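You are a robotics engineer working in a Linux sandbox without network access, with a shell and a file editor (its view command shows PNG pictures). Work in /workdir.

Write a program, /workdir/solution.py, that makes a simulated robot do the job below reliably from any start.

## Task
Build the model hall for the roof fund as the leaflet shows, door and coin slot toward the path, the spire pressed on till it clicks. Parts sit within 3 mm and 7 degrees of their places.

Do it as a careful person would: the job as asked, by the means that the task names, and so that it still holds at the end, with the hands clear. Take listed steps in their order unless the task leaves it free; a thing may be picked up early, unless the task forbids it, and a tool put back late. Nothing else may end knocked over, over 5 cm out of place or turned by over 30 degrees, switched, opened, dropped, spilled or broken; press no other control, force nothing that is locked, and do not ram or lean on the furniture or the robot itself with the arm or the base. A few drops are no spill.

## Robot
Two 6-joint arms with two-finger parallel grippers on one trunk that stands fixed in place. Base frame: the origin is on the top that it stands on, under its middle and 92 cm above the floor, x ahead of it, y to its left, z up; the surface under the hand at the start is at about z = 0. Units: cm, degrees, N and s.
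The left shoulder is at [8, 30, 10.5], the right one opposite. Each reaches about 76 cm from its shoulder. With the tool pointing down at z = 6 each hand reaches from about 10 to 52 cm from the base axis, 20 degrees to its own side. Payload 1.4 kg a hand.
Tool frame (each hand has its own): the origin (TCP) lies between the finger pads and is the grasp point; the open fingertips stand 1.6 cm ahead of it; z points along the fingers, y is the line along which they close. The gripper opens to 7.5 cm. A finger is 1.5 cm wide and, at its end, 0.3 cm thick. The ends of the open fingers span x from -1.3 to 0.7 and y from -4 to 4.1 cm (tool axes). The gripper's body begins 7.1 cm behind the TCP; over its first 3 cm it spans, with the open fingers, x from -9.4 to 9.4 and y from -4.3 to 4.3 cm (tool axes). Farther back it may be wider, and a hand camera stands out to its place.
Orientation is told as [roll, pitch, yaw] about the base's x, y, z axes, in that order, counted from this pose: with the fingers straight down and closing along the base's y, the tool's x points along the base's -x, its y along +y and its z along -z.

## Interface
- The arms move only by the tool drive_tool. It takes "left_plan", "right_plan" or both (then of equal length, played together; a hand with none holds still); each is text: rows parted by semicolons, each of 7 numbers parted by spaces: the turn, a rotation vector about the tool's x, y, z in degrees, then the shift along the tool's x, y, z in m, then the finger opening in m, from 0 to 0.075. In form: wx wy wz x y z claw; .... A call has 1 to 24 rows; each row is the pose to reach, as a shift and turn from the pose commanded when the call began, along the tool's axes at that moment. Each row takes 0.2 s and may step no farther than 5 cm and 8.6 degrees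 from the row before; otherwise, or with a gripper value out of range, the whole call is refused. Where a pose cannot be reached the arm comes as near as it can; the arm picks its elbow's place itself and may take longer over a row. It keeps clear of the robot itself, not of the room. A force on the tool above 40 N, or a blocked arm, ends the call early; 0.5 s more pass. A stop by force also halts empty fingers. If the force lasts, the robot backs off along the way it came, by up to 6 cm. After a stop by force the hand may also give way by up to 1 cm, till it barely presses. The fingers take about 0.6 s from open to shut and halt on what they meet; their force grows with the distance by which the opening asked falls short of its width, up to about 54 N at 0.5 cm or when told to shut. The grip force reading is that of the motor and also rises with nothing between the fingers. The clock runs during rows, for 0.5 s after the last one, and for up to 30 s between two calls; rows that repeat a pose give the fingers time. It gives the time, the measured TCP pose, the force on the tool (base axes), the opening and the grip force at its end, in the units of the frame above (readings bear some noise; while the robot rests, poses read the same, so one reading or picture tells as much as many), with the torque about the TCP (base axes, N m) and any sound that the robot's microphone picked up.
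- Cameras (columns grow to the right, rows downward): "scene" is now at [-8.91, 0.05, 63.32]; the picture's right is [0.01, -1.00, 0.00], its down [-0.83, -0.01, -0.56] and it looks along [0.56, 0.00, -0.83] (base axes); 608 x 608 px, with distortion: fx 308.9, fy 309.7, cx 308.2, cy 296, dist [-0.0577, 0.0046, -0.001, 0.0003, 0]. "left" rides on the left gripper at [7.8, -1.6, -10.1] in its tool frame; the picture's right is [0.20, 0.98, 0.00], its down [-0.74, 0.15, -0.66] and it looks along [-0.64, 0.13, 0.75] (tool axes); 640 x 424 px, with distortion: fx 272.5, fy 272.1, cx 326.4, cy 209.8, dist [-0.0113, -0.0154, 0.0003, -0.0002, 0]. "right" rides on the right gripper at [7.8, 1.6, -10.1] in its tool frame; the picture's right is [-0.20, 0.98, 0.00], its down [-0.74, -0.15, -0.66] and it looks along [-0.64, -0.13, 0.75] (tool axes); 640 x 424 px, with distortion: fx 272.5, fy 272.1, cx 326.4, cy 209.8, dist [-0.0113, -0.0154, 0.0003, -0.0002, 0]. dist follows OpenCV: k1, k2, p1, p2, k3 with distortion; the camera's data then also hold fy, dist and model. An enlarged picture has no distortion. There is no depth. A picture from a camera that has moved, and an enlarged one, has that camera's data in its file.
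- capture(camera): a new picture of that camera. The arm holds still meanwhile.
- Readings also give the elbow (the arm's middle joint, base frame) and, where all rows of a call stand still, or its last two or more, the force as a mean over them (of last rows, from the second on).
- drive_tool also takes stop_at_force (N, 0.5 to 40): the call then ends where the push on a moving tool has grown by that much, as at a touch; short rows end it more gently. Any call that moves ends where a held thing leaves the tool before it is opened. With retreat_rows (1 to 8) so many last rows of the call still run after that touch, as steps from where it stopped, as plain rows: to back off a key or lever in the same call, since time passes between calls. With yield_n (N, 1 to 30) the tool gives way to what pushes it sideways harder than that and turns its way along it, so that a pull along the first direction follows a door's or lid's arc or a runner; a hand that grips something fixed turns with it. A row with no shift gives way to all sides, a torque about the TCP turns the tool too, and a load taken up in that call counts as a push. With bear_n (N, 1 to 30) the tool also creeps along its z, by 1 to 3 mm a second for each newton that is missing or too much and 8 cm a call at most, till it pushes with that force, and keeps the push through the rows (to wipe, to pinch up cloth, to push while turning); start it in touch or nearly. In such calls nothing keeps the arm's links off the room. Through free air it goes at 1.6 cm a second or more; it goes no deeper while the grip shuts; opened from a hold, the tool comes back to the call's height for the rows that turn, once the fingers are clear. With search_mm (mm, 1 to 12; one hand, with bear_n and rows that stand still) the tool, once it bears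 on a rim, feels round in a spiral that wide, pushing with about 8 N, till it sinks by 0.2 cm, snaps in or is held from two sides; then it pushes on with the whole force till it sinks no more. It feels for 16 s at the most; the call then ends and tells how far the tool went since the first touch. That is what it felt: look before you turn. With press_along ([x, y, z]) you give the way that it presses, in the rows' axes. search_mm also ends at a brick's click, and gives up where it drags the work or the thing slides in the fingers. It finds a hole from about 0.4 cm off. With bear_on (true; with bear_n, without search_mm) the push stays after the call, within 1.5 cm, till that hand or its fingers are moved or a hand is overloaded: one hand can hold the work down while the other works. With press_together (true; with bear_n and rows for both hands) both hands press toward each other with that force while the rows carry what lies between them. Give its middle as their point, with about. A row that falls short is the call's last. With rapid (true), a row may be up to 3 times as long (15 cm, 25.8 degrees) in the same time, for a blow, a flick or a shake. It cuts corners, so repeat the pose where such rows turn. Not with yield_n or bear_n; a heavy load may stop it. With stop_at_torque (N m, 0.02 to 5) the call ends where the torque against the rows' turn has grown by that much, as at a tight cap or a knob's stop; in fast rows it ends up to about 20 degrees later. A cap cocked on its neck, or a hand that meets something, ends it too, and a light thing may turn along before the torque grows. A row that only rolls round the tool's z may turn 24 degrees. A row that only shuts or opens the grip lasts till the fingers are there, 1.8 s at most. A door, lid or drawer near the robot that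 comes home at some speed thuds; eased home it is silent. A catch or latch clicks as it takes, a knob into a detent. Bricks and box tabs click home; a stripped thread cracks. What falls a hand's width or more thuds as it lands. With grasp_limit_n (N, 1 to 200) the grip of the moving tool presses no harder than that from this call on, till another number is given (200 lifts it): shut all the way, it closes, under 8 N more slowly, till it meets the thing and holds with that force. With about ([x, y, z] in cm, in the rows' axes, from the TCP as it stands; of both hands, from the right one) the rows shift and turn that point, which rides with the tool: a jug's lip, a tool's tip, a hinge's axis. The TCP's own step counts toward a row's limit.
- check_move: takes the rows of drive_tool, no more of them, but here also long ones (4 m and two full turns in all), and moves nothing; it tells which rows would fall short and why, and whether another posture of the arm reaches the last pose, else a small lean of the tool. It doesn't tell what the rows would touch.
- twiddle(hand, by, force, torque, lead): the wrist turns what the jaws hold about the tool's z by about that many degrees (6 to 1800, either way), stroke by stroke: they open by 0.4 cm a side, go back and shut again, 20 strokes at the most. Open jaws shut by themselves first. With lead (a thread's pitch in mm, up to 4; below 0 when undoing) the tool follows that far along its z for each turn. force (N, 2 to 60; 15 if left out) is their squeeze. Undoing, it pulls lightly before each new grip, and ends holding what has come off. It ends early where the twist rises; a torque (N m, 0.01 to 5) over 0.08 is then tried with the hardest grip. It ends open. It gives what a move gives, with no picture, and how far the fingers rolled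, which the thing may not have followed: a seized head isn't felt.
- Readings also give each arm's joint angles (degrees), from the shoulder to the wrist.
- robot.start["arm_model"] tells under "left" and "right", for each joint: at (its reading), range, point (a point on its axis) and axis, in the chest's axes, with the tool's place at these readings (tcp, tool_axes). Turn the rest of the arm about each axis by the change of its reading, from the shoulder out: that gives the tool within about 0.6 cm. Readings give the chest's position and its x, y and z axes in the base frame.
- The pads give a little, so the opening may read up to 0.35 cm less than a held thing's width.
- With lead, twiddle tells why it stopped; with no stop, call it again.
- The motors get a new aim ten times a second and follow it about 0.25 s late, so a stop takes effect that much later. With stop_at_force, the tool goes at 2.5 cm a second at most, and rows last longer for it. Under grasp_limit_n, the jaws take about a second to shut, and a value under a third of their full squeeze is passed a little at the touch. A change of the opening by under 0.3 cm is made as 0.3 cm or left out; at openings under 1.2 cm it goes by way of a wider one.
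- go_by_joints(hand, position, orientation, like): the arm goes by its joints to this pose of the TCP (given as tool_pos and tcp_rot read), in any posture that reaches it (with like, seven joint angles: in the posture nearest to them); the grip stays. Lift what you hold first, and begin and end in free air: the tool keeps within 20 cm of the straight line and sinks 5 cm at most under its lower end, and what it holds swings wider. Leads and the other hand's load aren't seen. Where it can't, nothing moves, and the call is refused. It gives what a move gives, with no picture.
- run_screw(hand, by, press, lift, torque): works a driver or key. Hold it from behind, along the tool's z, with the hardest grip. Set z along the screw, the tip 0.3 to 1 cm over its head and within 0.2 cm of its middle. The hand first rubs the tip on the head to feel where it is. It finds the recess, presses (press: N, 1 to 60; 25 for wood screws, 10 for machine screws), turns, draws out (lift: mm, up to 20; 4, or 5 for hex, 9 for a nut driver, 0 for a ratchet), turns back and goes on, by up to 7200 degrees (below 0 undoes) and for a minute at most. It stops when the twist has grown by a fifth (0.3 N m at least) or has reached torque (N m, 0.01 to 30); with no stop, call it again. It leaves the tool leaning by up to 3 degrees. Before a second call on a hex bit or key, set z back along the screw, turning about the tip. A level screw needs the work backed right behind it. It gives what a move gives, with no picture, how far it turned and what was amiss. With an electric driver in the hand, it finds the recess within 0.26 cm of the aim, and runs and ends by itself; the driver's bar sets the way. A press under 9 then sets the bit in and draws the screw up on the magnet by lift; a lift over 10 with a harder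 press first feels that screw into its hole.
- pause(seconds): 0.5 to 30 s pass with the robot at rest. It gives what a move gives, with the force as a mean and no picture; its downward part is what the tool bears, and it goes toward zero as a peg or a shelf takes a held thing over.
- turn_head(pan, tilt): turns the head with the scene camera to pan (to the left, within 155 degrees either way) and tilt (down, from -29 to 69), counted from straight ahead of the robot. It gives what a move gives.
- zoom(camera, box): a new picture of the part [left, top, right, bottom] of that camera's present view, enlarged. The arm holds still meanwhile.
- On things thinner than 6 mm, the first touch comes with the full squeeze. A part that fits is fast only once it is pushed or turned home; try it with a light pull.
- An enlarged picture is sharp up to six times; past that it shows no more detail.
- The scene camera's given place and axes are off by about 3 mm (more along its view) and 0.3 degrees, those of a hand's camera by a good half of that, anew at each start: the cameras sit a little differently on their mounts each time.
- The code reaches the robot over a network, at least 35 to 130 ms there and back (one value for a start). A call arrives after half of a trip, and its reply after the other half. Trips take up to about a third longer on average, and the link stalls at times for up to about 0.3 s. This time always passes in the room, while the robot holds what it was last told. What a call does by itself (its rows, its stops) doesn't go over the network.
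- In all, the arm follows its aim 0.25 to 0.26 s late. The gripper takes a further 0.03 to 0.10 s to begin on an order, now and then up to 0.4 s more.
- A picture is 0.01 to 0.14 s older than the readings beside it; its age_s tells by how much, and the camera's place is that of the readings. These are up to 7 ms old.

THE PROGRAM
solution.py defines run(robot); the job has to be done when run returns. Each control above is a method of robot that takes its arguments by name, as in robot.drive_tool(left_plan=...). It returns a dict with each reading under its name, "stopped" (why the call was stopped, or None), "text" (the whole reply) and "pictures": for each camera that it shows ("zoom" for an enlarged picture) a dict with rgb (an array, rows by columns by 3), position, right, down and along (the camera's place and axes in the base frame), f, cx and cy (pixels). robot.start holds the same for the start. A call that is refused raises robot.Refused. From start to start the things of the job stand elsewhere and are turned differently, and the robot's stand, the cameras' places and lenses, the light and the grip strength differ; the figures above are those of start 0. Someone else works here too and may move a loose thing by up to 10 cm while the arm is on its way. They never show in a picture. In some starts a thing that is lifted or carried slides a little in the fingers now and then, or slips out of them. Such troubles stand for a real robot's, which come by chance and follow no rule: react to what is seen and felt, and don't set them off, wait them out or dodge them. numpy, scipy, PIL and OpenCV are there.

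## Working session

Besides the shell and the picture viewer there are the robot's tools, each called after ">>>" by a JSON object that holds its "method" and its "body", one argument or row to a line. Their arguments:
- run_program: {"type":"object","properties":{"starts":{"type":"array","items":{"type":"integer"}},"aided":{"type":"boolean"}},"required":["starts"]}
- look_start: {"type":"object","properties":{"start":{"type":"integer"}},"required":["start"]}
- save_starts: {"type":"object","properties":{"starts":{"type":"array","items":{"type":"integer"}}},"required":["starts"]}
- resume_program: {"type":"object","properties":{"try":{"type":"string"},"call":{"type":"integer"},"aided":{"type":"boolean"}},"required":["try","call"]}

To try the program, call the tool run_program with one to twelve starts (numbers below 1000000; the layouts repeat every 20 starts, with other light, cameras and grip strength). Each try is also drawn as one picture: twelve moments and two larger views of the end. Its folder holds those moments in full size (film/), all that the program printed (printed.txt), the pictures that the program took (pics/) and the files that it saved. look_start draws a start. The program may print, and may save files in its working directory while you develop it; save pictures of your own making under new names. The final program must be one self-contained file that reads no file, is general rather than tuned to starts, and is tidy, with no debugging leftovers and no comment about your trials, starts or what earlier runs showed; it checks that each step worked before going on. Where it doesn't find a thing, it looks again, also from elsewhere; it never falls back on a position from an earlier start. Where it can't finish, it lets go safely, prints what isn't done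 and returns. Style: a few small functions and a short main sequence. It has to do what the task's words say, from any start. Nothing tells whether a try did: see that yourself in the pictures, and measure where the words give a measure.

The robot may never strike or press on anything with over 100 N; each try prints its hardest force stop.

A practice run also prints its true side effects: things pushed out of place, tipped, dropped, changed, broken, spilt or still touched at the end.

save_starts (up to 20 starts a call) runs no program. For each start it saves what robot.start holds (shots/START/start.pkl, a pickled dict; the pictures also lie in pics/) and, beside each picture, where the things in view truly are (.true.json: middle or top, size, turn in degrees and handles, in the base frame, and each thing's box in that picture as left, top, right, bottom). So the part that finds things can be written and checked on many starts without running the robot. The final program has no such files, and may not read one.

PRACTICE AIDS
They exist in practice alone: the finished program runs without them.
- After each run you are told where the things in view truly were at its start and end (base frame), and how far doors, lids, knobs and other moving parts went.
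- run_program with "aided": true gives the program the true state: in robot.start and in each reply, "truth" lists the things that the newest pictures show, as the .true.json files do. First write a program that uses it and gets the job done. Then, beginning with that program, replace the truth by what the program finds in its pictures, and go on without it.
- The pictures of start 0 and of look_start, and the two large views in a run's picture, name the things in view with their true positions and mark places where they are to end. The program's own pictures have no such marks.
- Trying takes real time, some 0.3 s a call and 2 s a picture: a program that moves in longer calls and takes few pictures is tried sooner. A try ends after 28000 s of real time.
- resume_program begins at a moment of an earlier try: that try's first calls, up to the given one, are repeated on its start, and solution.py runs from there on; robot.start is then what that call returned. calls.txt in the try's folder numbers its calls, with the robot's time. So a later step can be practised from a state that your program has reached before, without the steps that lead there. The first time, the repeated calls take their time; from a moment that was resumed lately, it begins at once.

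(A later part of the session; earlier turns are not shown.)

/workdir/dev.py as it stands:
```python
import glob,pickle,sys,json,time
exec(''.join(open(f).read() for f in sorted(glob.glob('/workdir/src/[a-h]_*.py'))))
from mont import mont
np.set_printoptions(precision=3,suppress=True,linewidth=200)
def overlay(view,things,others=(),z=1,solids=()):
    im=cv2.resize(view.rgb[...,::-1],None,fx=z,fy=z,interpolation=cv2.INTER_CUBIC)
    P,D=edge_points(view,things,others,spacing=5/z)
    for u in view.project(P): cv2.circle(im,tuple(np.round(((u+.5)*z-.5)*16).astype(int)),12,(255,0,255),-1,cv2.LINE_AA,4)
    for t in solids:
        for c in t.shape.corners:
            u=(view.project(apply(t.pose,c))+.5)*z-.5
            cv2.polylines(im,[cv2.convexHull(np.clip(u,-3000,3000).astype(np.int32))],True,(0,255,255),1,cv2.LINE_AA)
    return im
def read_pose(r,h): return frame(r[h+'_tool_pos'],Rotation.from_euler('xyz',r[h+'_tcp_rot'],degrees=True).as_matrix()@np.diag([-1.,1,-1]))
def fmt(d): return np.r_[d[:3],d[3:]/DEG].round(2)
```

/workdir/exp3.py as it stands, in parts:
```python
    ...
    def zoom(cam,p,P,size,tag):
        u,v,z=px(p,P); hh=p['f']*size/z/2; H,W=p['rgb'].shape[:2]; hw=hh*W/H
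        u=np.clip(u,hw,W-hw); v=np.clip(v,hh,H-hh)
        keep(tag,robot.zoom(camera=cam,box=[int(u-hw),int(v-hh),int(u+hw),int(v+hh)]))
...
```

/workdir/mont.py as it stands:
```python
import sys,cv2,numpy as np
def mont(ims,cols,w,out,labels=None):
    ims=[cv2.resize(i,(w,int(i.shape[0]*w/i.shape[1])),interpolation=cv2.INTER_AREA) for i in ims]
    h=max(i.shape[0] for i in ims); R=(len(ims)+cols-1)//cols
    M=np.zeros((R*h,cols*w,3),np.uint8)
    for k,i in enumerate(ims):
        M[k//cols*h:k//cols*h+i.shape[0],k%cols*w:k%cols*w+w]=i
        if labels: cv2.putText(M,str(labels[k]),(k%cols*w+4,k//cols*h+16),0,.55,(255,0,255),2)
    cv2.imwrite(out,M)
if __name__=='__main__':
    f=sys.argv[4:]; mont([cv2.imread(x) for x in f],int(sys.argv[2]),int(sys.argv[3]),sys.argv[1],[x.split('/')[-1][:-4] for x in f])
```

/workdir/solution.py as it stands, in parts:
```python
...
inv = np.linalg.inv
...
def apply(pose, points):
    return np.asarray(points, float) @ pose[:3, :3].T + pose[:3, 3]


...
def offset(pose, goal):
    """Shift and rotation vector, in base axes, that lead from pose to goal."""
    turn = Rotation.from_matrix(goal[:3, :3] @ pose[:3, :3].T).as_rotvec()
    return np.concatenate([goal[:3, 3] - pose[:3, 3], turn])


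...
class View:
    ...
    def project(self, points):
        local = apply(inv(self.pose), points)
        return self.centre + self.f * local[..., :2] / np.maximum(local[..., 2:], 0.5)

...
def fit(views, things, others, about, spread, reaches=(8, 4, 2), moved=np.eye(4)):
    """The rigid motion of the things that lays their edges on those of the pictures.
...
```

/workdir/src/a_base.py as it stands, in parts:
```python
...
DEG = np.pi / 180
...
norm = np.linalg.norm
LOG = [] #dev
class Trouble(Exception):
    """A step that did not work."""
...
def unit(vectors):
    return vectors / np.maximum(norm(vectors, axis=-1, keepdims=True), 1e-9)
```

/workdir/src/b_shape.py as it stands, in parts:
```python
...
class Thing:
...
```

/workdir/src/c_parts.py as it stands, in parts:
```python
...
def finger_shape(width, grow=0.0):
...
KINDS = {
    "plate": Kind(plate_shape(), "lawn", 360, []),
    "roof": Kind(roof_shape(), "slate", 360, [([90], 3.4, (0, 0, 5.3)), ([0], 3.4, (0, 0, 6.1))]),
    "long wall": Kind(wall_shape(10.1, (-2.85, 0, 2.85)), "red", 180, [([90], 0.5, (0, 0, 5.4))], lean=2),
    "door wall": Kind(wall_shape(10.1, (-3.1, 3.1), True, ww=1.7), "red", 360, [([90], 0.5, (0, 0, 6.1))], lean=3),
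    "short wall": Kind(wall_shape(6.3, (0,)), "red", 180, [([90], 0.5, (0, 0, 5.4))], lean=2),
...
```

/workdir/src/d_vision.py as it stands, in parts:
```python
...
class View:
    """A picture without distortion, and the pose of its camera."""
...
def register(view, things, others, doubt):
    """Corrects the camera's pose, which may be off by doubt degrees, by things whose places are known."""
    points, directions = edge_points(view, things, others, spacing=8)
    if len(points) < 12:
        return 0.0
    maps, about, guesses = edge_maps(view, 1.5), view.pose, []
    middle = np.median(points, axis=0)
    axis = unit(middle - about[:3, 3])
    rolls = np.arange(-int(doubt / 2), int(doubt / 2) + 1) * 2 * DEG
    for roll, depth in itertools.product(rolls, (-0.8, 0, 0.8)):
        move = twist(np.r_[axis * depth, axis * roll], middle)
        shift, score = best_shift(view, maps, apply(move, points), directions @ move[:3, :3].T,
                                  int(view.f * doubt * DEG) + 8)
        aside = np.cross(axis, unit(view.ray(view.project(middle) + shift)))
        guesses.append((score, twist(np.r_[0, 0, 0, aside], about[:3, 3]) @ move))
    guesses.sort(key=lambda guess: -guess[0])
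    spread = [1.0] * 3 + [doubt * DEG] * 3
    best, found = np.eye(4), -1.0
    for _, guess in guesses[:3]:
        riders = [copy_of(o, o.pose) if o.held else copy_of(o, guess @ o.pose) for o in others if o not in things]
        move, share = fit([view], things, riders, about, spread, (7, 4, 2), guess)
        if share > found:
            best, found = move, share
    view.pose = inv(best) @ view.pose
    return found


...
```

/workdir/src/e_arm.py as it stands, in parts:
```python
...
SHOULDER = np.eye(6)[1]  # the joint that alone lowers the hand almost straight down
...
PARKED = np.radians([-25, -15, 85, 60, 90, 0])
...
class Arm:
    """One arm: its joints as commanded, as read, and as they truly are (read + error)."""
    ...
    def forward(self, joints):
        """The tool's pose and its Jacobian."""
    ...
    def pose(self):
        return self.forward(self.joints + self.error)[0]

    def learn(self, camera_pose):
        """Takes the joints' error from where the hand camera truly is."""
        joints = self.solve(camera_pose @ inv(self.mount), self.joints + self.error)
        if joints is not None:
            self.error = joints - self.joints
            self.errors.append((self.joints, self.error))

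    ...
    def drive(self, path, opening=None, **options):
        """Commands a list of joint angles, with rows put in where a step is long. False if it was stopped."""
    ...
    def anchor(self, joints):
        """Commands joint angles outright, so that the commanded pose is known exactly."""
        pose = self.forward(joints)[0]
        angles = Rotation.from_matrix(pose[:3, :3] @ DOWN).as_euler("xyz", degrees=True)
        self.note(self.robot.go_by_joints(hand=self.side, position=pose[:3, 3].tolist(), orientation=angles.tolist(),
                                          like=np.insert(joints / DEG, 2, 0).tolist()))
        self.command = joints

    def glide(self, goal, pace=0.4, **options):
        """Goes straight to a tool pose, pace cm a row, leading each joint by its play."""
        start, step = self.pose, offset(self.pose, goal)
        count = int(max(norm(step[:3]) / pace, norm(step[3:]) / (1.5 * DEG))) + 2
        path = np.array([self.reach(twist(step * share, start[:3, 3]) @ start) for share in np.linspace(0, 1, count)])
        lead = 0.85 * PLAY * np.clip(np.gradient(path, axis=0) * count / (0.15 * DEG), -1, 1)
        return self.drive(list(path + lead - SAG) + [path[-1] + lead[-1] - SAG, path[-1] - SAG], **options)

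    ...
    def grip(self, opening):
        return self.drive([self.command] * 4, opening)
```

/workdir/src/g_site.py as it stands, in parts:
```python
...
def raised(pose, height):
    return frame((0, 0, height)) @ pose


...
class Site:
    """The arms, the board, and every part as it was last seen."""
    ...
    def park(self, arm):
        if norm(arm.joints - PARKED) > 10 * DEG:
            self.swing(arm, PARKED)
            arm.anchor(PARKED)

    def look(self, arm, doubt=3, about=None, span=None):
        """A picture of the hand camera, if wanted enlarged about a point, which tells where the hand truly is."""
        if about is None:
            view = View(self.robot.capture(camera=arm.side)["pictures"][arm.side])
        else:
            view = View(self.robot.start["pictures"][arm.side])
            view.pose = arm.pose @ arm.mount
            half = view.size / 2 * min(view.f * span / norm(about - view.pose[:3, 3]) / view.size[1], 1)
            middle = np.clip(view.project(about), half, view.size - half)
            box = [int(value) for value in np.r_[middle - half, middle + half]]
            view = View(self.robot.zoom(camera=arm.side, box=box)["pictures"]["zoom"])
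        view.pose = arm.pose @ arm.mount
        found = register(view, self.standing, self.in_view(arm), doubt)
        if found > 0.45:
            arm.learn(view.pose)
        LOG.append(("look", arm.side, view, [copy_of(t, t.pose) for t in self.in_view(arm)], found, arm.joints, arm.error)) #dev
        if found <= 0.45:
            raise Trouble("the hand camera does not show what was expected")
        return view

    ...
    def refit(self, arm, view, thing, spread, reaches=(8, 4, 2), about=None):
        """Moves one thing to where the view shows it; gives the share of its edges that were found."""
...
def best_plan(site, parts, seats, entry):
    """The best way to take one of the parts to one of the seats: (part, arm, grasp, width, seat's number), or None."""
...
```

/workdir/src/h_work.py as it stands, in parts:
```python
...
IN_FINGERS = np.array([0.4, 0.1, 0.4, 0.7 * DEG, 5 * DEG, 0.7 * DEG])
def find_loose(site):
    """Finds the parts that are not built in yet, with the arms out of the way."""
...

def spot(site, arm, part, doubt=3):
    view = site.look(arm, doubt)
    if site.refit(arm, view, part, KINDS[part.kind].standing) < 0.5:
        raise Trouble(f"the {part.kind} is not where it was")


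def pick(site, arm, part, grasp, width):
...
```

```bash
cd /workdir; cat > rl.py <<'E'
from dev import *
def unplain(v):
    if isinstance(v,dict) and 'view' in v:
        w=View.__new__(View); w.__dict__.update(v['view']); w.image=cv2.GaussianBlur(w.rgb.astype(np.float32),(0,0),.8); w.image*=130/w.image.mean(); return w
    if isinstance(v,dict) and 'thing' in v:
        k,p,h=v['thing'][:3]; t=Thing(k,KINDS[k].shape if k in KINDS else finger_shape(v['thing'][3] if len(v['thing'])>3 else 0,.15),p); t.held=h; return t
    return [unplain(x) for x in v] if isinstance(v,list) else v
def load(run): return pickle.load(open(f'runs/{run}/log.pkl','rb'))
def show(L,a=0,b=None):
    for i,e in list(enumerate(L))[a:b]:
        k=e[0]
        if k=='drive': print(i,'drive',e[1][0],len(e[2]),'q',(e[3]/DEG).round(1),'q-c',((e[3]-e[2][-1])/DEG).round(2),'w',e[4],'F',e[5],e[6] or '')
        elif k=='look': print(i,'look f=%d found %.2f'%(e[2]['view']['f'],e[4]),'err',(e[6]/DEG).round(2))
        elif k=='refit': print(i,'  refit',e[1],'%.2f'%e[3],fmt(e[4]))
        elif k=='plan': print(i,'PLAN',round(e[1],2),e[2] and (e[2][:2],'lean %.0f'%(np.arcsin(-e[2][2][2,0])/DEG)))
        elif k in('find','survey','show'): pass
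        else: print(i,k,*[fmt(x) if isinstance(x,np.ndarray) and x.shape==(6,) else np.round(x,3) if not isinstance(x,str) else x for x in e[1:]])
def ov(L,i,z=1):
    e=unplain(L[i]); v,T=(e[2],e[3]) if e[0]=='look' else (e[1],e[2])
    return overlay(v,[t for t in T if t.kind!='hand'],T,z)
def sheet(L,idx,cols=3,w=640,raw=False,out='pics/m.png'): mont([unplain(L[i][2]).rgb[...,::-1].copy() if raw else ov(L,i) for i in idx],cols,w,out,idx)
if __name__=='__main__': show(load(sys.argv[1]),*map(int,sys.argv[2:]))
E
python3 rl.py 009_start0 0 75
```

```text
16 PLAN 1.53 (['post', 'right'], 'lean 12')
17 drive r 3 q [-24.6 -20.9  84.   61.4  90.9   0.8] q-c [ 0.22  0.22  0.6  -1.01  0.38 -0.07] w 7.5 F [-0.6  1.5 -5.9] 
18 drive r 16 q [ 47.1  -5.9 105.   66.4  98.2  45.9] q-c [-0.23 -0.39 -0.92 -0.66 -0.58 -0.74] w 3.39 F [ 0.9 -1.2  0.7] 
19 look f=272 found 0.94 err [ 2.95 -2.05  2.02 -3.12  0.47  1.07]
20   refit post 0.86 [-0.    0.01  0.    0.06 -0.    0.44]
21 drive r 10 q [ 44.5   0.5 104.2  69.9  98.4  45.3] q-c [ 0.13  0.05  0.29 -0.18  0.22  0.19] w 3.39 F [-0.7 -0.2 -1. ] 
22 look f=272 found 0.95 err [ 2.87 -2.1   2.24 -3.33  0.1   1.  ]
23   refit post 0.82 [-0.02  0.01  0.    0.03 -0.01  0.04]
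24 drive r 12 q [ 44.6   1.2 111.   62.7  98.5  45.4] q-c [ 0.07  0.08  0.15  0.16 -0.1   0.22] w 3.39 F [ 1.   2.3 -0.1] 
25 drive r 18 q [ 44.6   0.3 112.2  61.1  98.6  45.2] q-c [ 0.15  0.29  0.21 -0.03  0.02  0.03] w 3.39 F [ 1.7  0.2 -0.8] 
26 drive r 9 q [ 44.6   1.6 112.1  61.2  98.6  45.2] q-c [ 0.01 -0.95  0.1   0.14  0.01  0.04] w 3.39 F [-2.4 -2.7  0.5] 
27 look f=272 found 0.93 err [ 2.66 -2.21  2.4  -3.45  0.1   0.81]
28   refit post 0.85 [ 0.03 -0.01  0.    0.02  0.06 -1.74]
29 grasp miss [ 0.03  0.05  0.01  0.08  0.06 -1.8 ]
30 drive r 4 q [ 44.7   1.7 112.1  61.1  98.6  45.2] q-c [ 0.08 -0.85  0.1   0.01 -0.01  0.02] w 1.71 F [-1.2 -1.8  1.2] 
31 look f=272 found 0.96 err [ 2.65 -2.17  2.38 -3.43  0.11  0.95]
32   refit post 0.79 [-0.03 -0.01  0.    0.83  0.59  2.22]
33 drive r 14 q [ 44.7   0.9 107.   67.   98.5  45.2] q-c [-0.01  0.06  0.34 -0.06 -0.05 -0.01] w 1.71 F [-0.4 -1.3 -1.4] 
34 look f=272 found 0.96 err [ 2.67 -2.05  2.24 -3.32  0.11  0.93]
35   refit post 0.91 [-0.01  0.02  0.04  0.11 -0.24  0.08]
36 look f=849 found 0.93 err [ 2.78 -2.04  2.21 -3.24  0.17  0.99]
37 drive r 4 q [ 44.3 -16.  107.8  66.2  97.9  44.8] q-c [-0.43  0.41  0.78 -0.79 -0.64 -0.43] w 1.71 F [ 0.7 -1.4 -3. ] 
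38 drive r 19 q [20.5 -9.1 80.7 31.5 90.3  0.8] q-c [ 0.53 -9.    0.92  1.53  0.31  0.81] w 1.71 F [-0.1 -0.3 -0.8] stopped in row 18 (right hand): the arm was blocked; the commanded pose is now the measured one
39 drive r 4 q [20.5 -9.2 80.7 31.5 90.3  0.8] q-c [-0.01 -0.02  0.02 -0.01 -0.    0.01] w 7.5 F [0.7 1.1 1.7] 
40 PLAN 1.39 (['door wall', 'left'], 'lean 12')
41 drive r 2 q [20.5 -9.6 80.9 31.5 90.2  0.9] q-c [-0.06  0.92  0.13 -0.03 -0.11  0.05] w 7.5 F [3.  0.6 0.3] 
42 drive r 14 q [-24.6 -15.3  83.9  59.5  91.    0.7] q-c [ 0.39 -0.17 -0.91 -0.52  1.02  0.72] w 7.5 F [0.6 2.3 1. ] 
43 drive l 3 q [-25.  -21.3  83.5  62.2  89.7   0.4] q-c [-0.08 -0.1   0.22 -0.16 -0.12 -0.02] w 7.5 F [-0.2 -0.5 -5.2] 
44 drive l 20 q [ 16.2 -20.6 120.3  73.7  77.9 -72.5] q-c [ 0.88 -1.03 -0.9  -0.05  0.23  2.24] w 2.1 F [1.7 1.2 1.8] 
45 look f=272 found 0.93 err [-0.03  2.5  -0.39 -0.52  1.24 -0.77]
46   refit door wall 0.80 [ 0.01 -0.07 -0.   -0.04 -0.15 -0.31]
47 drive l 7 q [ 16.1 -18.3 121.4  74.9  75.9 -72.7] q-c [ 0.63 -0.05 -0.22  0.73 -0.46  1.38] w 2.1 F [ 0.2  0.4 -0.3] 
48 look f=272 found 0.91 err [-0.05  2.61 -0.53 -0.45  1.14 -0.88]
49   refit door wall 0.79 [-0.01  0.05 -0.   -0.01  0.19  0.25]
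50 drive l 8 q [ 16.1 -17.9 124.3  71.9  76.  -72.7] q-c [ 0.79  0.04 -0.29  0.84 -0.47  1.23] w 2.1 F [-0.4  0.  -0.9] 
51 drive l 18 q [ 16.2 -19.8 125.9  70.2  76.1 -72.8] q-c [ 0.83  0.02  0.01  0.59 -0.38  1.15] w 2.1 F [-0.1  0.4 -1.3] 
52 drive l 12 q [ 17.  -17.3 126.   70.3  76.1 -72. ] q-c [ 0.87 -0.72  0.27  0.06 -0.01  0.81] w 2.1 F [-2.   2.6 -2.1] 
53 look f=272 found 0.91 err [-0.22  2.91 -0.76 -0.56  1.14 -1.05]
54   refit door wall 0.83 [-0.01  0.   -0.   -0.03  0.12 -0.11]
55 grasp miss [ 0.37  0.59  0.01  0.02 -1.1  -0.32]
56 drive l 18 q [ 16.8 -20.3 125.9  70.5  76.1 -72.5] q-c [ 1.38 -0.2  -0.12  0.64 -0.3   1.43] w 2.1 F [ 0.5  0.2 -2.1] 
57 drive l 13 q [ 17.6 -17.7 126.1  70.5  76.  -71.9] q-c [ 0.77 -0.92  0.31  0.03 -0.11  0.61] w 2.1 F [-2.1  1.1 -2.8] 
58 look f=272 found 0.91 err [-0.18  2.82 -0.7  -0.59  1.15 -1.02]
59   refit door wall 0.83 [ 0.01 -0.02 -0.   -0.03 -0.05 -0.07]
60 grasp miss [ 0.58  0.74 -0.08  0.07 -1.09  0.1 ]
61 drive l 18 q [ 16.6 -20.2 125.9  70.4  76.  -72.7] q-c [ 1.19 -0.13 -0.1   0.62 -0.38  1.3 ] w 2.1 F [ 0.  -0.2 -1.4] 
62 drive l 13 q [ 17.5 -17.6 126.   70.6  75.9 -71.9] q-c [ 0.84 -0.88  0.26  0.13 -0.06  0.83] w 2.1 F [-2.5  2.5 -3.2] 
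63 look f=272 found 0.90 err [-0.2   2.81 -0.66 -0.62  1.2  -1.04]
64   refit door wall 0.78 [ 0.   -0.02 -0.   -0.01  0.04 -0.02]
65 grasp miss [ 0.58  0.68 -0.07  0.04 -1.14 -0.06]
66 drive l 4 q [ 17.5 -17.6 126.   70.6  75.9 -71.9] q-c [ 0.83 -0.88  0.25  0.14 -0.1   0.83] w 0.63 F [-1.2  2.   0.7] 
67 look f=272 found 0.79 err [-0.16  2.82 -0.65 -0.66  1.25 -1.04]
68   refit door wall 0.40 [-0.17 -0.06  0.01  0.13 -0.19 -0.01]
69 drive l 12 q [ 18.1 -18.9 121.3  75.9  76.  -71.5] q-c [ 0.61 -0.71 -0.22  0.68  0.1   0.37] w 0.63 F [ 0.   3.5 -2.4] 
70 look f=272 found 0.94 err [-0.2   2.59 -0.4  -0.56  1.17 -1.08]
71   refit door wall 0.45 [ 0.    0.12  0.06 -0.07 -0.09 -0.09]
72 look f=847 found 0.90 err [-0.47  2.05 -0.21 -0.37  1.13 -1.53]
73 drive l 5 q [ 18.5 -36.  120.5  76.3  75.9 -71. ] q-c [ 0.49  0.13 -0.73  0.36 -0.03  0.52] w 0.63 F [1.5 3.2 0.1] 
74 drive l 20 q [20.2 -0.8 80.5 31.3 89.9 -0.1] q-c [ 0.18 -0.64  0.72  1.3  -0.1  -0.09] w 0.63 F [-5.   3.  -5.9] 
```

View /workdir/runs/009_start0/film.png

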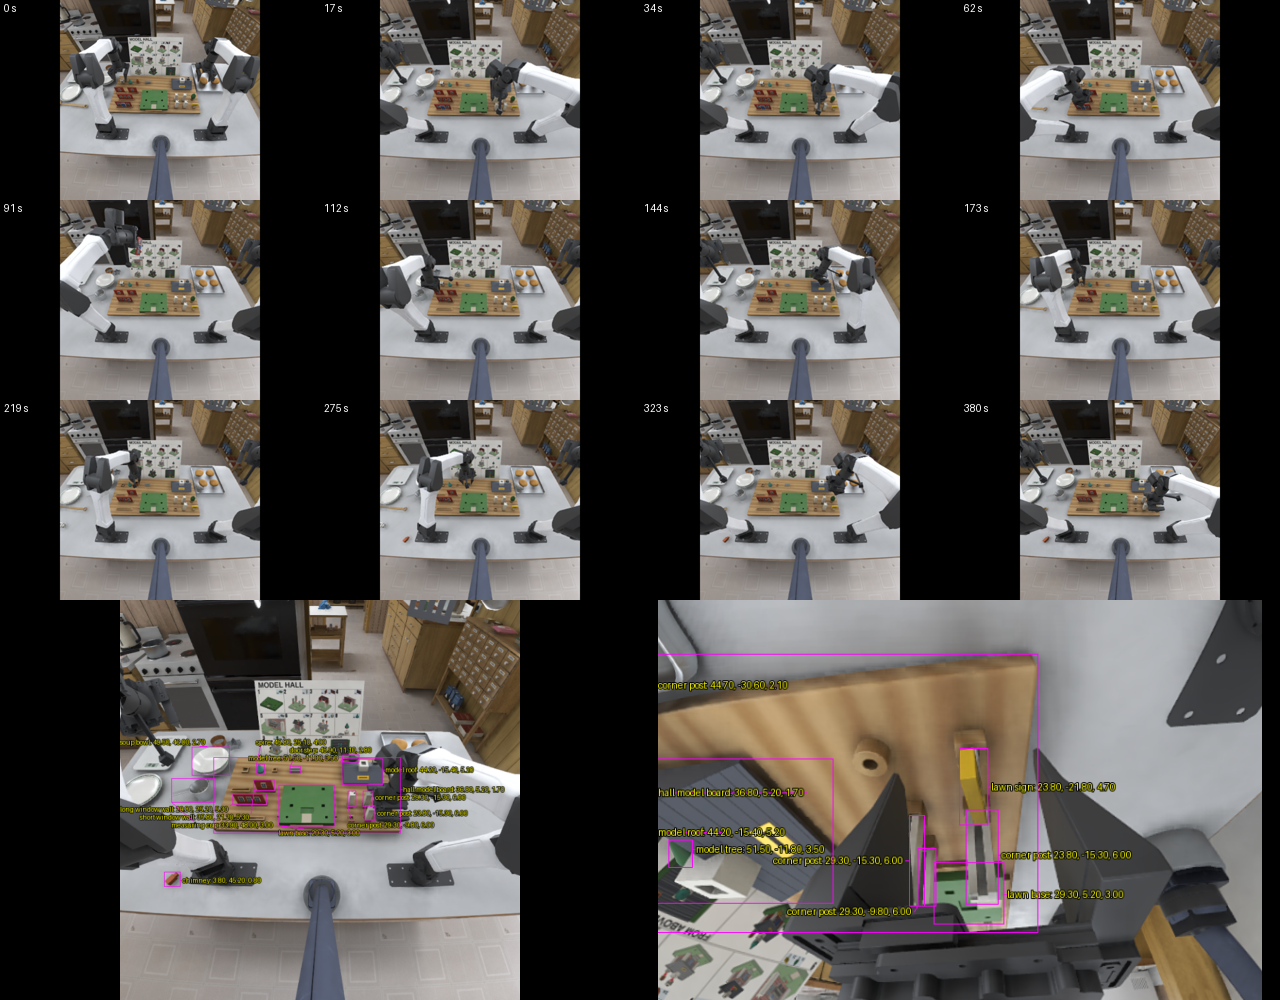

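```bash
cd /workdir; ls -l --time-style=full-iso runs/009_start0/pics | awk '{print $7,$9}' | sed -n '2p;20p;60p;100p;$p'; ls -l --time-style=full-iso runs/009_start0 solution.py | awk '{print $7,$9}'; python3 - <<'E'
from rl import *
L=load('009_start0')
print([(i,e[2]['view']['f']>300,round(e[4],2)) for i,e in enumerate(L) if e[0]=='look' and (e[2]['view']['f']>300 or e[4]<.7)])
for i,e in enumerate(L):
    if e[0]=='plan': print(i,e[2][:2],end=' ')
    if e[0]=='grasp miss': print(fmt(e[1]))
sheet(L,[i for i,e in enumerate(L) if e[0]=='look' and (e[2]['view']['f']>300 or e[4]<.46)][:12],3,600,raw=True)
E
```

```text
00:00:00.000000000 000_left.json
00:00:00.000000000 017_right.json
00:00:00.000000000 108_right.json
00:00:00.000000000 191_left.json
00:00:00.000000000 270_right.png
15:15:34.598967830 solution.py
 
 
 
00:00:00.000000000 calls.txt
15:31:10.799002047 film
00:00:00.000000000 film.png
15:30:50.175001293 log.pkl
15:30:44.069679642 pics
15:30:44.091001071 printed.txt
15:16:37.731999308 solution.py
[(36, True, np.float64(0.93)), (72, True, np.float64(0.9)), (96, True, np.float64(0.81)), (103, False, np.float64(0.59)), (120, True, 0.0), (149, True, np.float64(0.9)), (183, True, np.float64(0.84)), (217, True, 0.0), (242, False, 0.0), (266, True, np.float64(0.91)), (295, False, 0.0)]
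16 ['post', 'right'] [ 0.03  0.05  0.01  0.08  0.06 -1.8 ]
40 ['door wall', 'left'] [ 0.37  0.59  0.01  0.02 -1.1  -0.32]
[ 0.58  0.74 -0.08  0.07 -1.09  0.1 ]
[ 0.58  0.68 -0.07  0.04 -1.14 -0.06]
76 ['short wall', 'left'] [-0.04  0.15  0.02 -0.08  0.07  0.3 ]
100 ['roof', 'right'] [-0.06 -0.05 -0.18 -0.18  0.35 -0.38]
122 ['tower', 'left'] [ 0.    0.02 -0.27  0.08  0.71 -0.52]
[ 0.02 -0.02 -0.07 -0.13  0.04 -0.37]
153 ['chimney', 'left'] [ 0.2   0.06 -0.16  0.02  0.81  1.66]
[-0.01  0.14 -0.33  0.01  0.48 -1.82]
[ 0.02  0.12 -0.08 -0.03 -0.07  0.89]
187 ['step', 'left'] [-0.01  0.06 -0.26 -0.    0.69  0.07]
[-0.09  0.04 -0.44  0.12  0.36  0.02]
[ 0.01  0.   -0.19  0.02  0.3  -0.01]
219 ['spire', 'left'] [ 0.22 -0.07 -0.2  -0.13  0.32 -0.01]
[-0.04  0.01 -0.15  0.14 -0.01 -0.15]
244 ['tree', 'right'] [-0.    0.02 -0.08  0.08  0.01 -0.13]
270 ['sign', 'right'] [-0.56  1.04 -0.01  0.56  0.2   0.45]
[-0.64  0.91 -0.03  0.67  1.45  1.06]
[-0.67  0.95  0.05  1.58  1.06 -0.6 ]
```

View /workdir/pics/m.png

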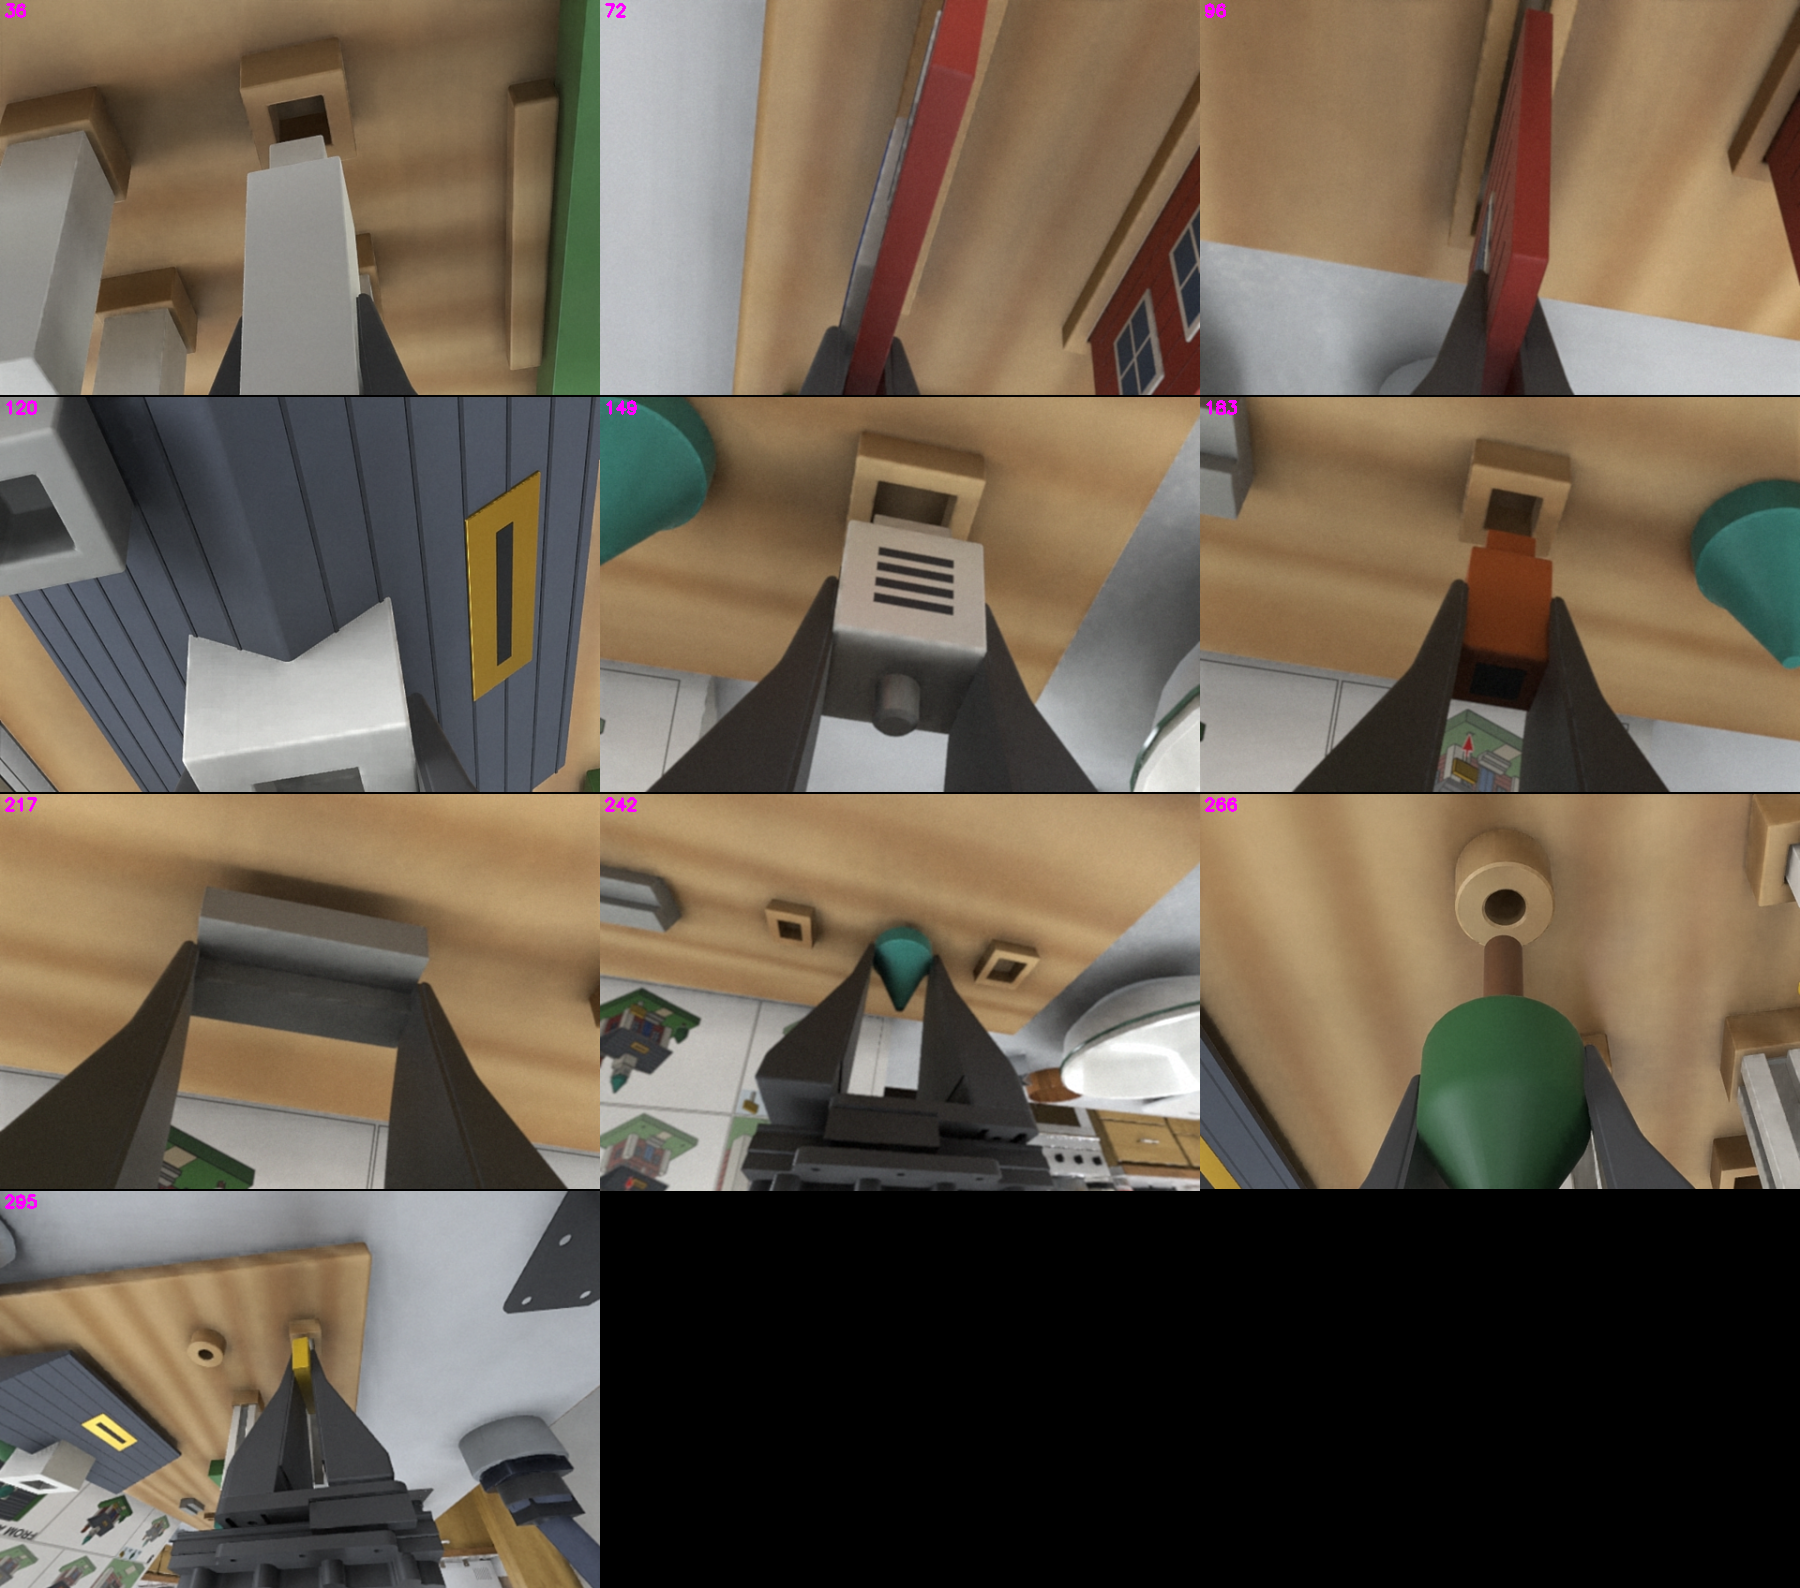

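```bash
cd /workdir
ls -l --time-style=full-iso runs/008_start*/log.pkl runs/008_start*/solution.py | awk '{print $7,$9}'; cat > v.py <<'E'
from rl import *
L=load('009_start0'); ims=[]
for i,kind,pt,sz in ((36,'post',(0,0,1),130),(149,'tower',(0,0,1.5),170),(183,'chimney',(0,0,1.5),130),(266,'tree',(0,0,2),200),(72,'door wall',(0,0,3),400),(217,'step',(0,0,.7),330)):
    e=unplain(L[i]); v,T=e[2],e[3]; p=[t for t in T if t.kind==kind and t.held][0]
    T=[t for t in T if t.kind!='hand']
    mv,f=fit([v],[p],T,p.pose,[.3,.3,.3,2*DEG,2*DEG,2*DEG]); p.pose=mv@p.pose; print(kind,f,fmt(offset(inv(mv)@p.pose,p.pose)))
    z=600/sz; im=overlay(v,[p],T,z); c=((v.project(apply(p.pose,pt)))*z).astype(int); c=np.clip(c,300,np.array(im.shape[1::-1])-300)
    ims.append(im[c[1]-300:c[1]+300,c[0]-300:c[0]+300])
mont(ims,3,600,'pics/m.png')
E
python3 v.py
```

```text
14:37:38.988075888 runs/008_start1/log.pkl
14:37:21.030231688 runs/008_start1/solution.py
14:37:33.598884461 runs/008_start11/log.pkl
14:37:16.359723537 runs/008_start11/solution.py
14:37:37.502884604 runs/008_start4/log.pkl
14:37:21.165439800 runs/008_start4/solution.py
14:37:37.893833423 runs/008_start9/log.pkl
14:37:21.037003418 runs/008_start9/solution.py
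post 0.7443181818181818 [-0.   -0.    0.01 -0.21 -0.26 -0.44]
tower 0.64453125 [-0.02 -0.02  0.03 -0.9   0.44  0.13]
chimney 0.6111111111111112 [ 0.05 -0.   -0.04 -0.36  0.19 -0.76]
tree 0.6363636363636364 [-0.    0.01  0.    0.25 -0.07  0.04]
door wall 0.32598039215686275 [-0.04  0.15  0.18  0.21  0.42  0.22]
step 0.6326530612244898 [ 0.06  0.03 -0.04 -0.34  0.19 -0.44]
```

View /workdir/pics/m.png

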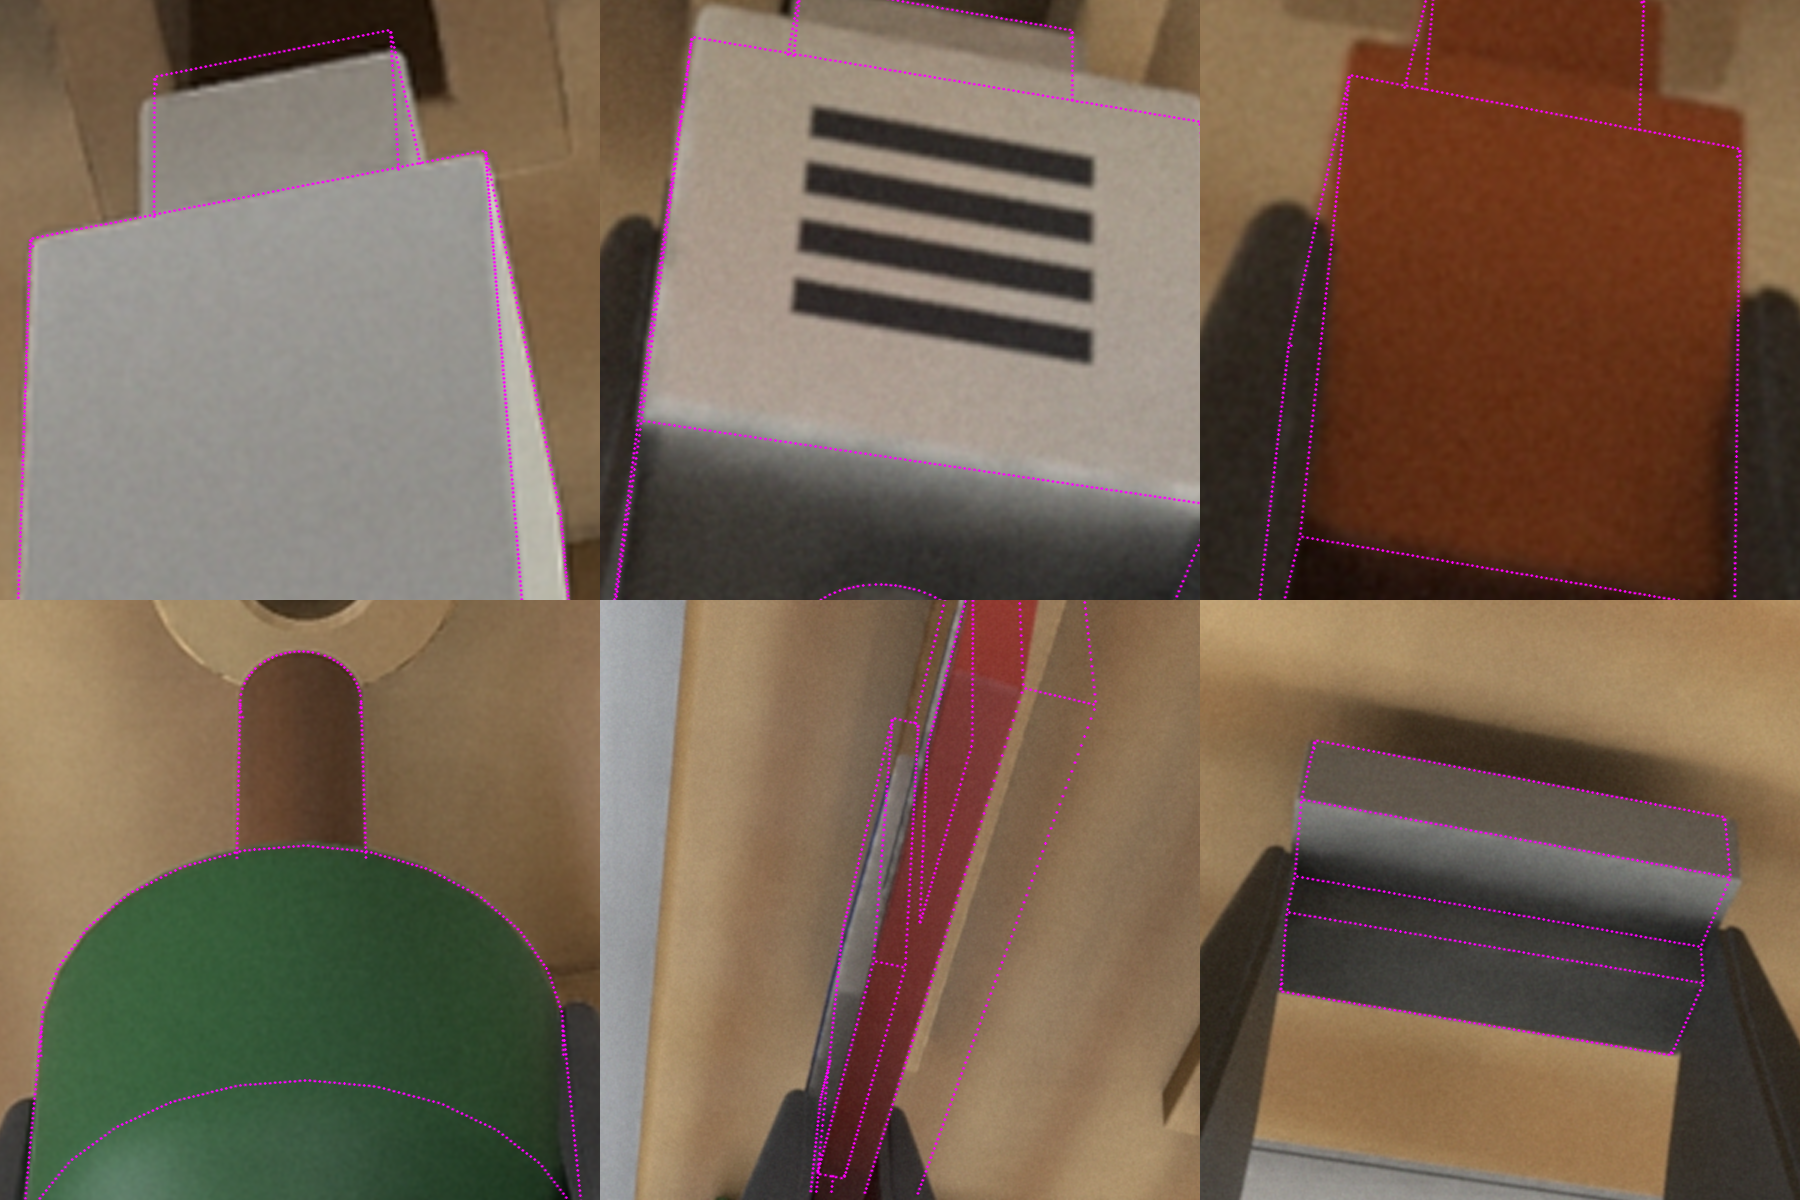

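```bash
cd /workdir; python3 - <<'E'
s=open('src/d_vision.py').read()
s=s.replace("spread = [1.0] * 3 + [doubt * DEG] * 3","spread = [doubt / 4] * 3 + [doubt * DEG] * 3")
s=s.replace("for roll, depth in itertools.product(rolls, (-0.8, 0, 0.8)):","for roll, depth in itertools.product(rolls, (-0.8, 0, 0.8) if doubt > 2 else [0]):")
s=s.replace('''    """Corrects the camera's pose, which may be off by doubt degrees, by things whose places are known."""''','''    """Corrects the camera's pose, which may be off by doubt degrees, by things whose places are known.

    Returns the share of their edges that were found, or None if too little of them is in view."""''')
s=s.replace('''    if len(points) < 12:
        return 0.0
    maps, about''','''    if len(points) < 20:
        return None
    maps, about''')
open('src/d_vision.py','w').write(s)
s=open('src/g_site.py').read()
s=s.replace('''        if found > 0.45:
            arm.learn(view.pose)
''','''        if found is not None and found > 0.5:
            arm.learn(view.pose)
''').replace('''        if found <= 0.45:
            raise Trouble("the hand camera does not show what was expected")
''','''        view.pose = arm.pose @ arm.mount
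''').replace("def look(self, arm, doubt=3,","def look(self, arm, doubt=1.0,").replace("found, arm.joints, arm.error)) #dev","found or 0, arm.joints, arm.error)) #dev")
open('src/g_site.py','w').write(s)
s=open('src/h_work.py').read()
s=s.replace("def spot(site, arm, part, doubt=3):","def spot(site, arm, part, doubt=1.0):")
open('src/h_work.py','w').write(s)
E
cat > devlog.py <<'E'


import pickle, time, traceback
def dump():
    plain = lambda v: {"view": {k: x for k, x in v.__dict__.items() if k != "image"}} if isinstance(v, View) else {"thing": (v.kind, v.pose, v.held, 2 * np.abs(v.shape.corners[0][:, 1]).min() + 0.3)} if isinstance(v, Thing) else [plain(x) for x in v] if isinstance(v, (list, tuple)) else v
    pickle.dump(plain(LOG), open("log.pkl", "wb"))
E
cat > exp7.py <<'E'

def run(robot):
    site = Site(robot)
    todo = {0.4: ("roof", "post"), 10.4: ("spire", "step"), 6.0: ("door wall", "short wall"), 2.7: ("tower", "chimney"), 1.1: ("sign", "tree")}[robot.start["head pan, tilt"][0]]
    try:
        for arm in site.arms:
            arm.anchor(arm.joints - SHOULDER * 20 * DEG); arm.anchor(PARKED)
        robot.turn_head(pan=0, tilt=55)
        find_loose(site)
        robot.turn_head(pan=0, tilt=40)
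        wide = View(robot.capture(camera="scene")["pictures"]["scene"])
        for kind in todo:
            parts = [p for p in site.loose if p.kind == kind]
            part, arm, grasp, width, _ = best_plan(site, parts[:1], [parts[0].pose], 1.5)
            for other in site.arms:
                if other is not arm: site.park(other)
            pick(site, arm, part, grasp, width)
            back = arm.joints.copy()
            v = site.look(arm); f = site.refit(arm, v, part, IN_FINGERS, about=arm.pose)
            site.look(arm, 0.5, apply(part.pose, (0, 0, 1.5)), 8)
            arm.drive([back - SHOULDER * 25 * DEG])
            arm.drive([np.radians([45, -35, 100, 40, 90, 0])])
            for q in ([70, -25, 80, -10, 100, 90], [70, -25, 80, -25, 130, 60], [70, -25, 80, -50, 150, 0]):
                q = np.radians(q)
                if not arm.drive([q] * 3): print(arm.reply["stopped"])
                P = apply(arm.pose @ arm.hold, (0, 0, 2.5)); c = wide.project(P); h = wide.f * (11 if kind == "roof" else 7.5 if "wall" in kind else 6) / norm(P - wide.pose[:3, 3])
                LOG.append(("show", kind, View(robot.zoom(camera="scene", box=[int(x) for x in np.clip(np.r_[c - h, c + h], 0, 608)])["pictures"]["zoom"]), arm.pose @ arm.hold))
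            arm.drive([np.radians([45, -35, 100, 40, 90, 0])]); arm.drive([back - SHOULDER * 25 * DEG, back, back])
            arm.glide(raised(arm.pose, -part.shape.sunk - 0.8)); arm.grip(width + 1.6); arm.part = None; part.held = False
            arm.glide(raised(arm.pose, 3))
    except Exception:
        print(traceback.format_exc()[-300:])
    dump()
E
cat > v.py <<'E'
from dev import *
class R: start=pickle.load(open('shots/0/start.pkl','rb'))
for s in ('left','right'):
  a=Arm(R,s)
  for q in ([45,-35,100,40,90,0],[70, -25, 80, -10, 100, 90], [70, -25, 80, -25, 130, 60], [70, -25, 80, -50, 150, 0],[70, -25, 80, -25, 50, 60]):
    P=a.forward(np.radians(q))[0]; d=unit(np.array([-9,0,63])-P[:3,3]); print(s,q,P[:3,3],d@P[:3,:3])
E
python3 v.py
```

```text
left [45, -35, 100, 40, 90, 0] [26.225  9.784 37.451] [-0.449 -0.714 -0.538]
left [70, -25, 80, -10, 100, 90] [13.13   6.19  70.761] [ 0.882  0.175 -0.437]
left [70, -25, 80, -25, 130, 60] [20.371 13.24  71.87 ] [ 0.627 -0.137 -0.767]
left [70, -25, 80, -50, 150, 0] [24.061 22.503 68.676] [ 0.255 -0.377 -0.89 ]
left [70, -25, 80, -25, 50, 60] [-0.551  8.239 67.617] [0.889 0.08  0.451]
right [45, -35, 100, 40, 90, 0] [26.23  -9.78  37.461] [-0.449  0.714 -0.538]
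right [70, -25, 80, -10, 100, 90] [13.135 -6.183 70.758] [ 0.882 -0.175 -0.437]
right [70, -25, 80, -25, 130, 60] [ 20.377 -13.239  71.871] [ 0.627  0.137 -0.767]
right [70, -25, 80, -50, 150, 0] [ 24.062 -22.514  68.681] [ 0.255  0.377 -0.89 ]
right [70, -25, 80, -25, 50, 60] [-0.549 -8.234 67.62 ] [ 0.889 -0.08   0.45 ]
```

```bash
cd /workdir; cat > v.py <<'E'
from dev import *
class R: start=pickle.load(open('shots/0/start.pkl','rb'))
a=Arm(R,'right')
for q in ([45,-25,120,20,90,0],[70,-15,130,-25,90,90],[70,-15,130,-25,70,90],[70,-15,130,-45,60,70],[70,-15,130,-65,50,20],[65,-10,130,-70,35,0]):
    P=a.forward(np.radians(q))[0]; d=unit(np.array([-9,0,63])-P[:3,3]); print(q,P[:3,3],d@P[:3,:3],apply(P,a.mount[:3,3]))
E
python3 v.py
```

```text
[45, -25, 120, 20, 90, 0] [31.247 -4.763 24.139] [-0.439  0.567 -0.697] [ 21.336 -12.409  21.329]
[70, -15, 130, -25, 90, 90] [16.896 12.792 31.097] [ 0.464  0.741 -0.485] [ 6.132  5.997 32.698]
[70, -15, 130, -25, 70, 90] [10.943 12.286 31.097] [ 0.504  0.806 -0.31 ] [ 3.152  2.219 32.697]
[70, -15, 130, -45, 60, 70] [ 8.155 10.679 36.432] [0.075 0.997 0.035] [ 2.55   0.489 31.014]
[70, -15, 130, -65, 50, 20] [ 7.621  9.046 40.256] [-0.76   0.535  0.369] [ 9.467  4.539 28.387]
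[65, -10, 130, -70, 35, 0] [ 9.484  9.677 36.98 ] [-0.917  0.119  0.38 ] [15.948  6.203 26.456]
```

```bash
cd /workdir; sed -i 's/for q in (\[70, -25.*/for q in ([70,-15,130,-45,60,70],[70,-15,130,-45,60,-20],[65,-10,125,-80,25,0]):/; s/\[45, -35, 100, 40, 90, 0\]/[55, -30, 120, 10, 90, 0]/g; s/tilt=40/tilt=50/' exp7.py; cat src/[a-h]_*.py devlog.py exp7.py > solution.py; python3 -c "import solution"
```

```text
(no output)
```

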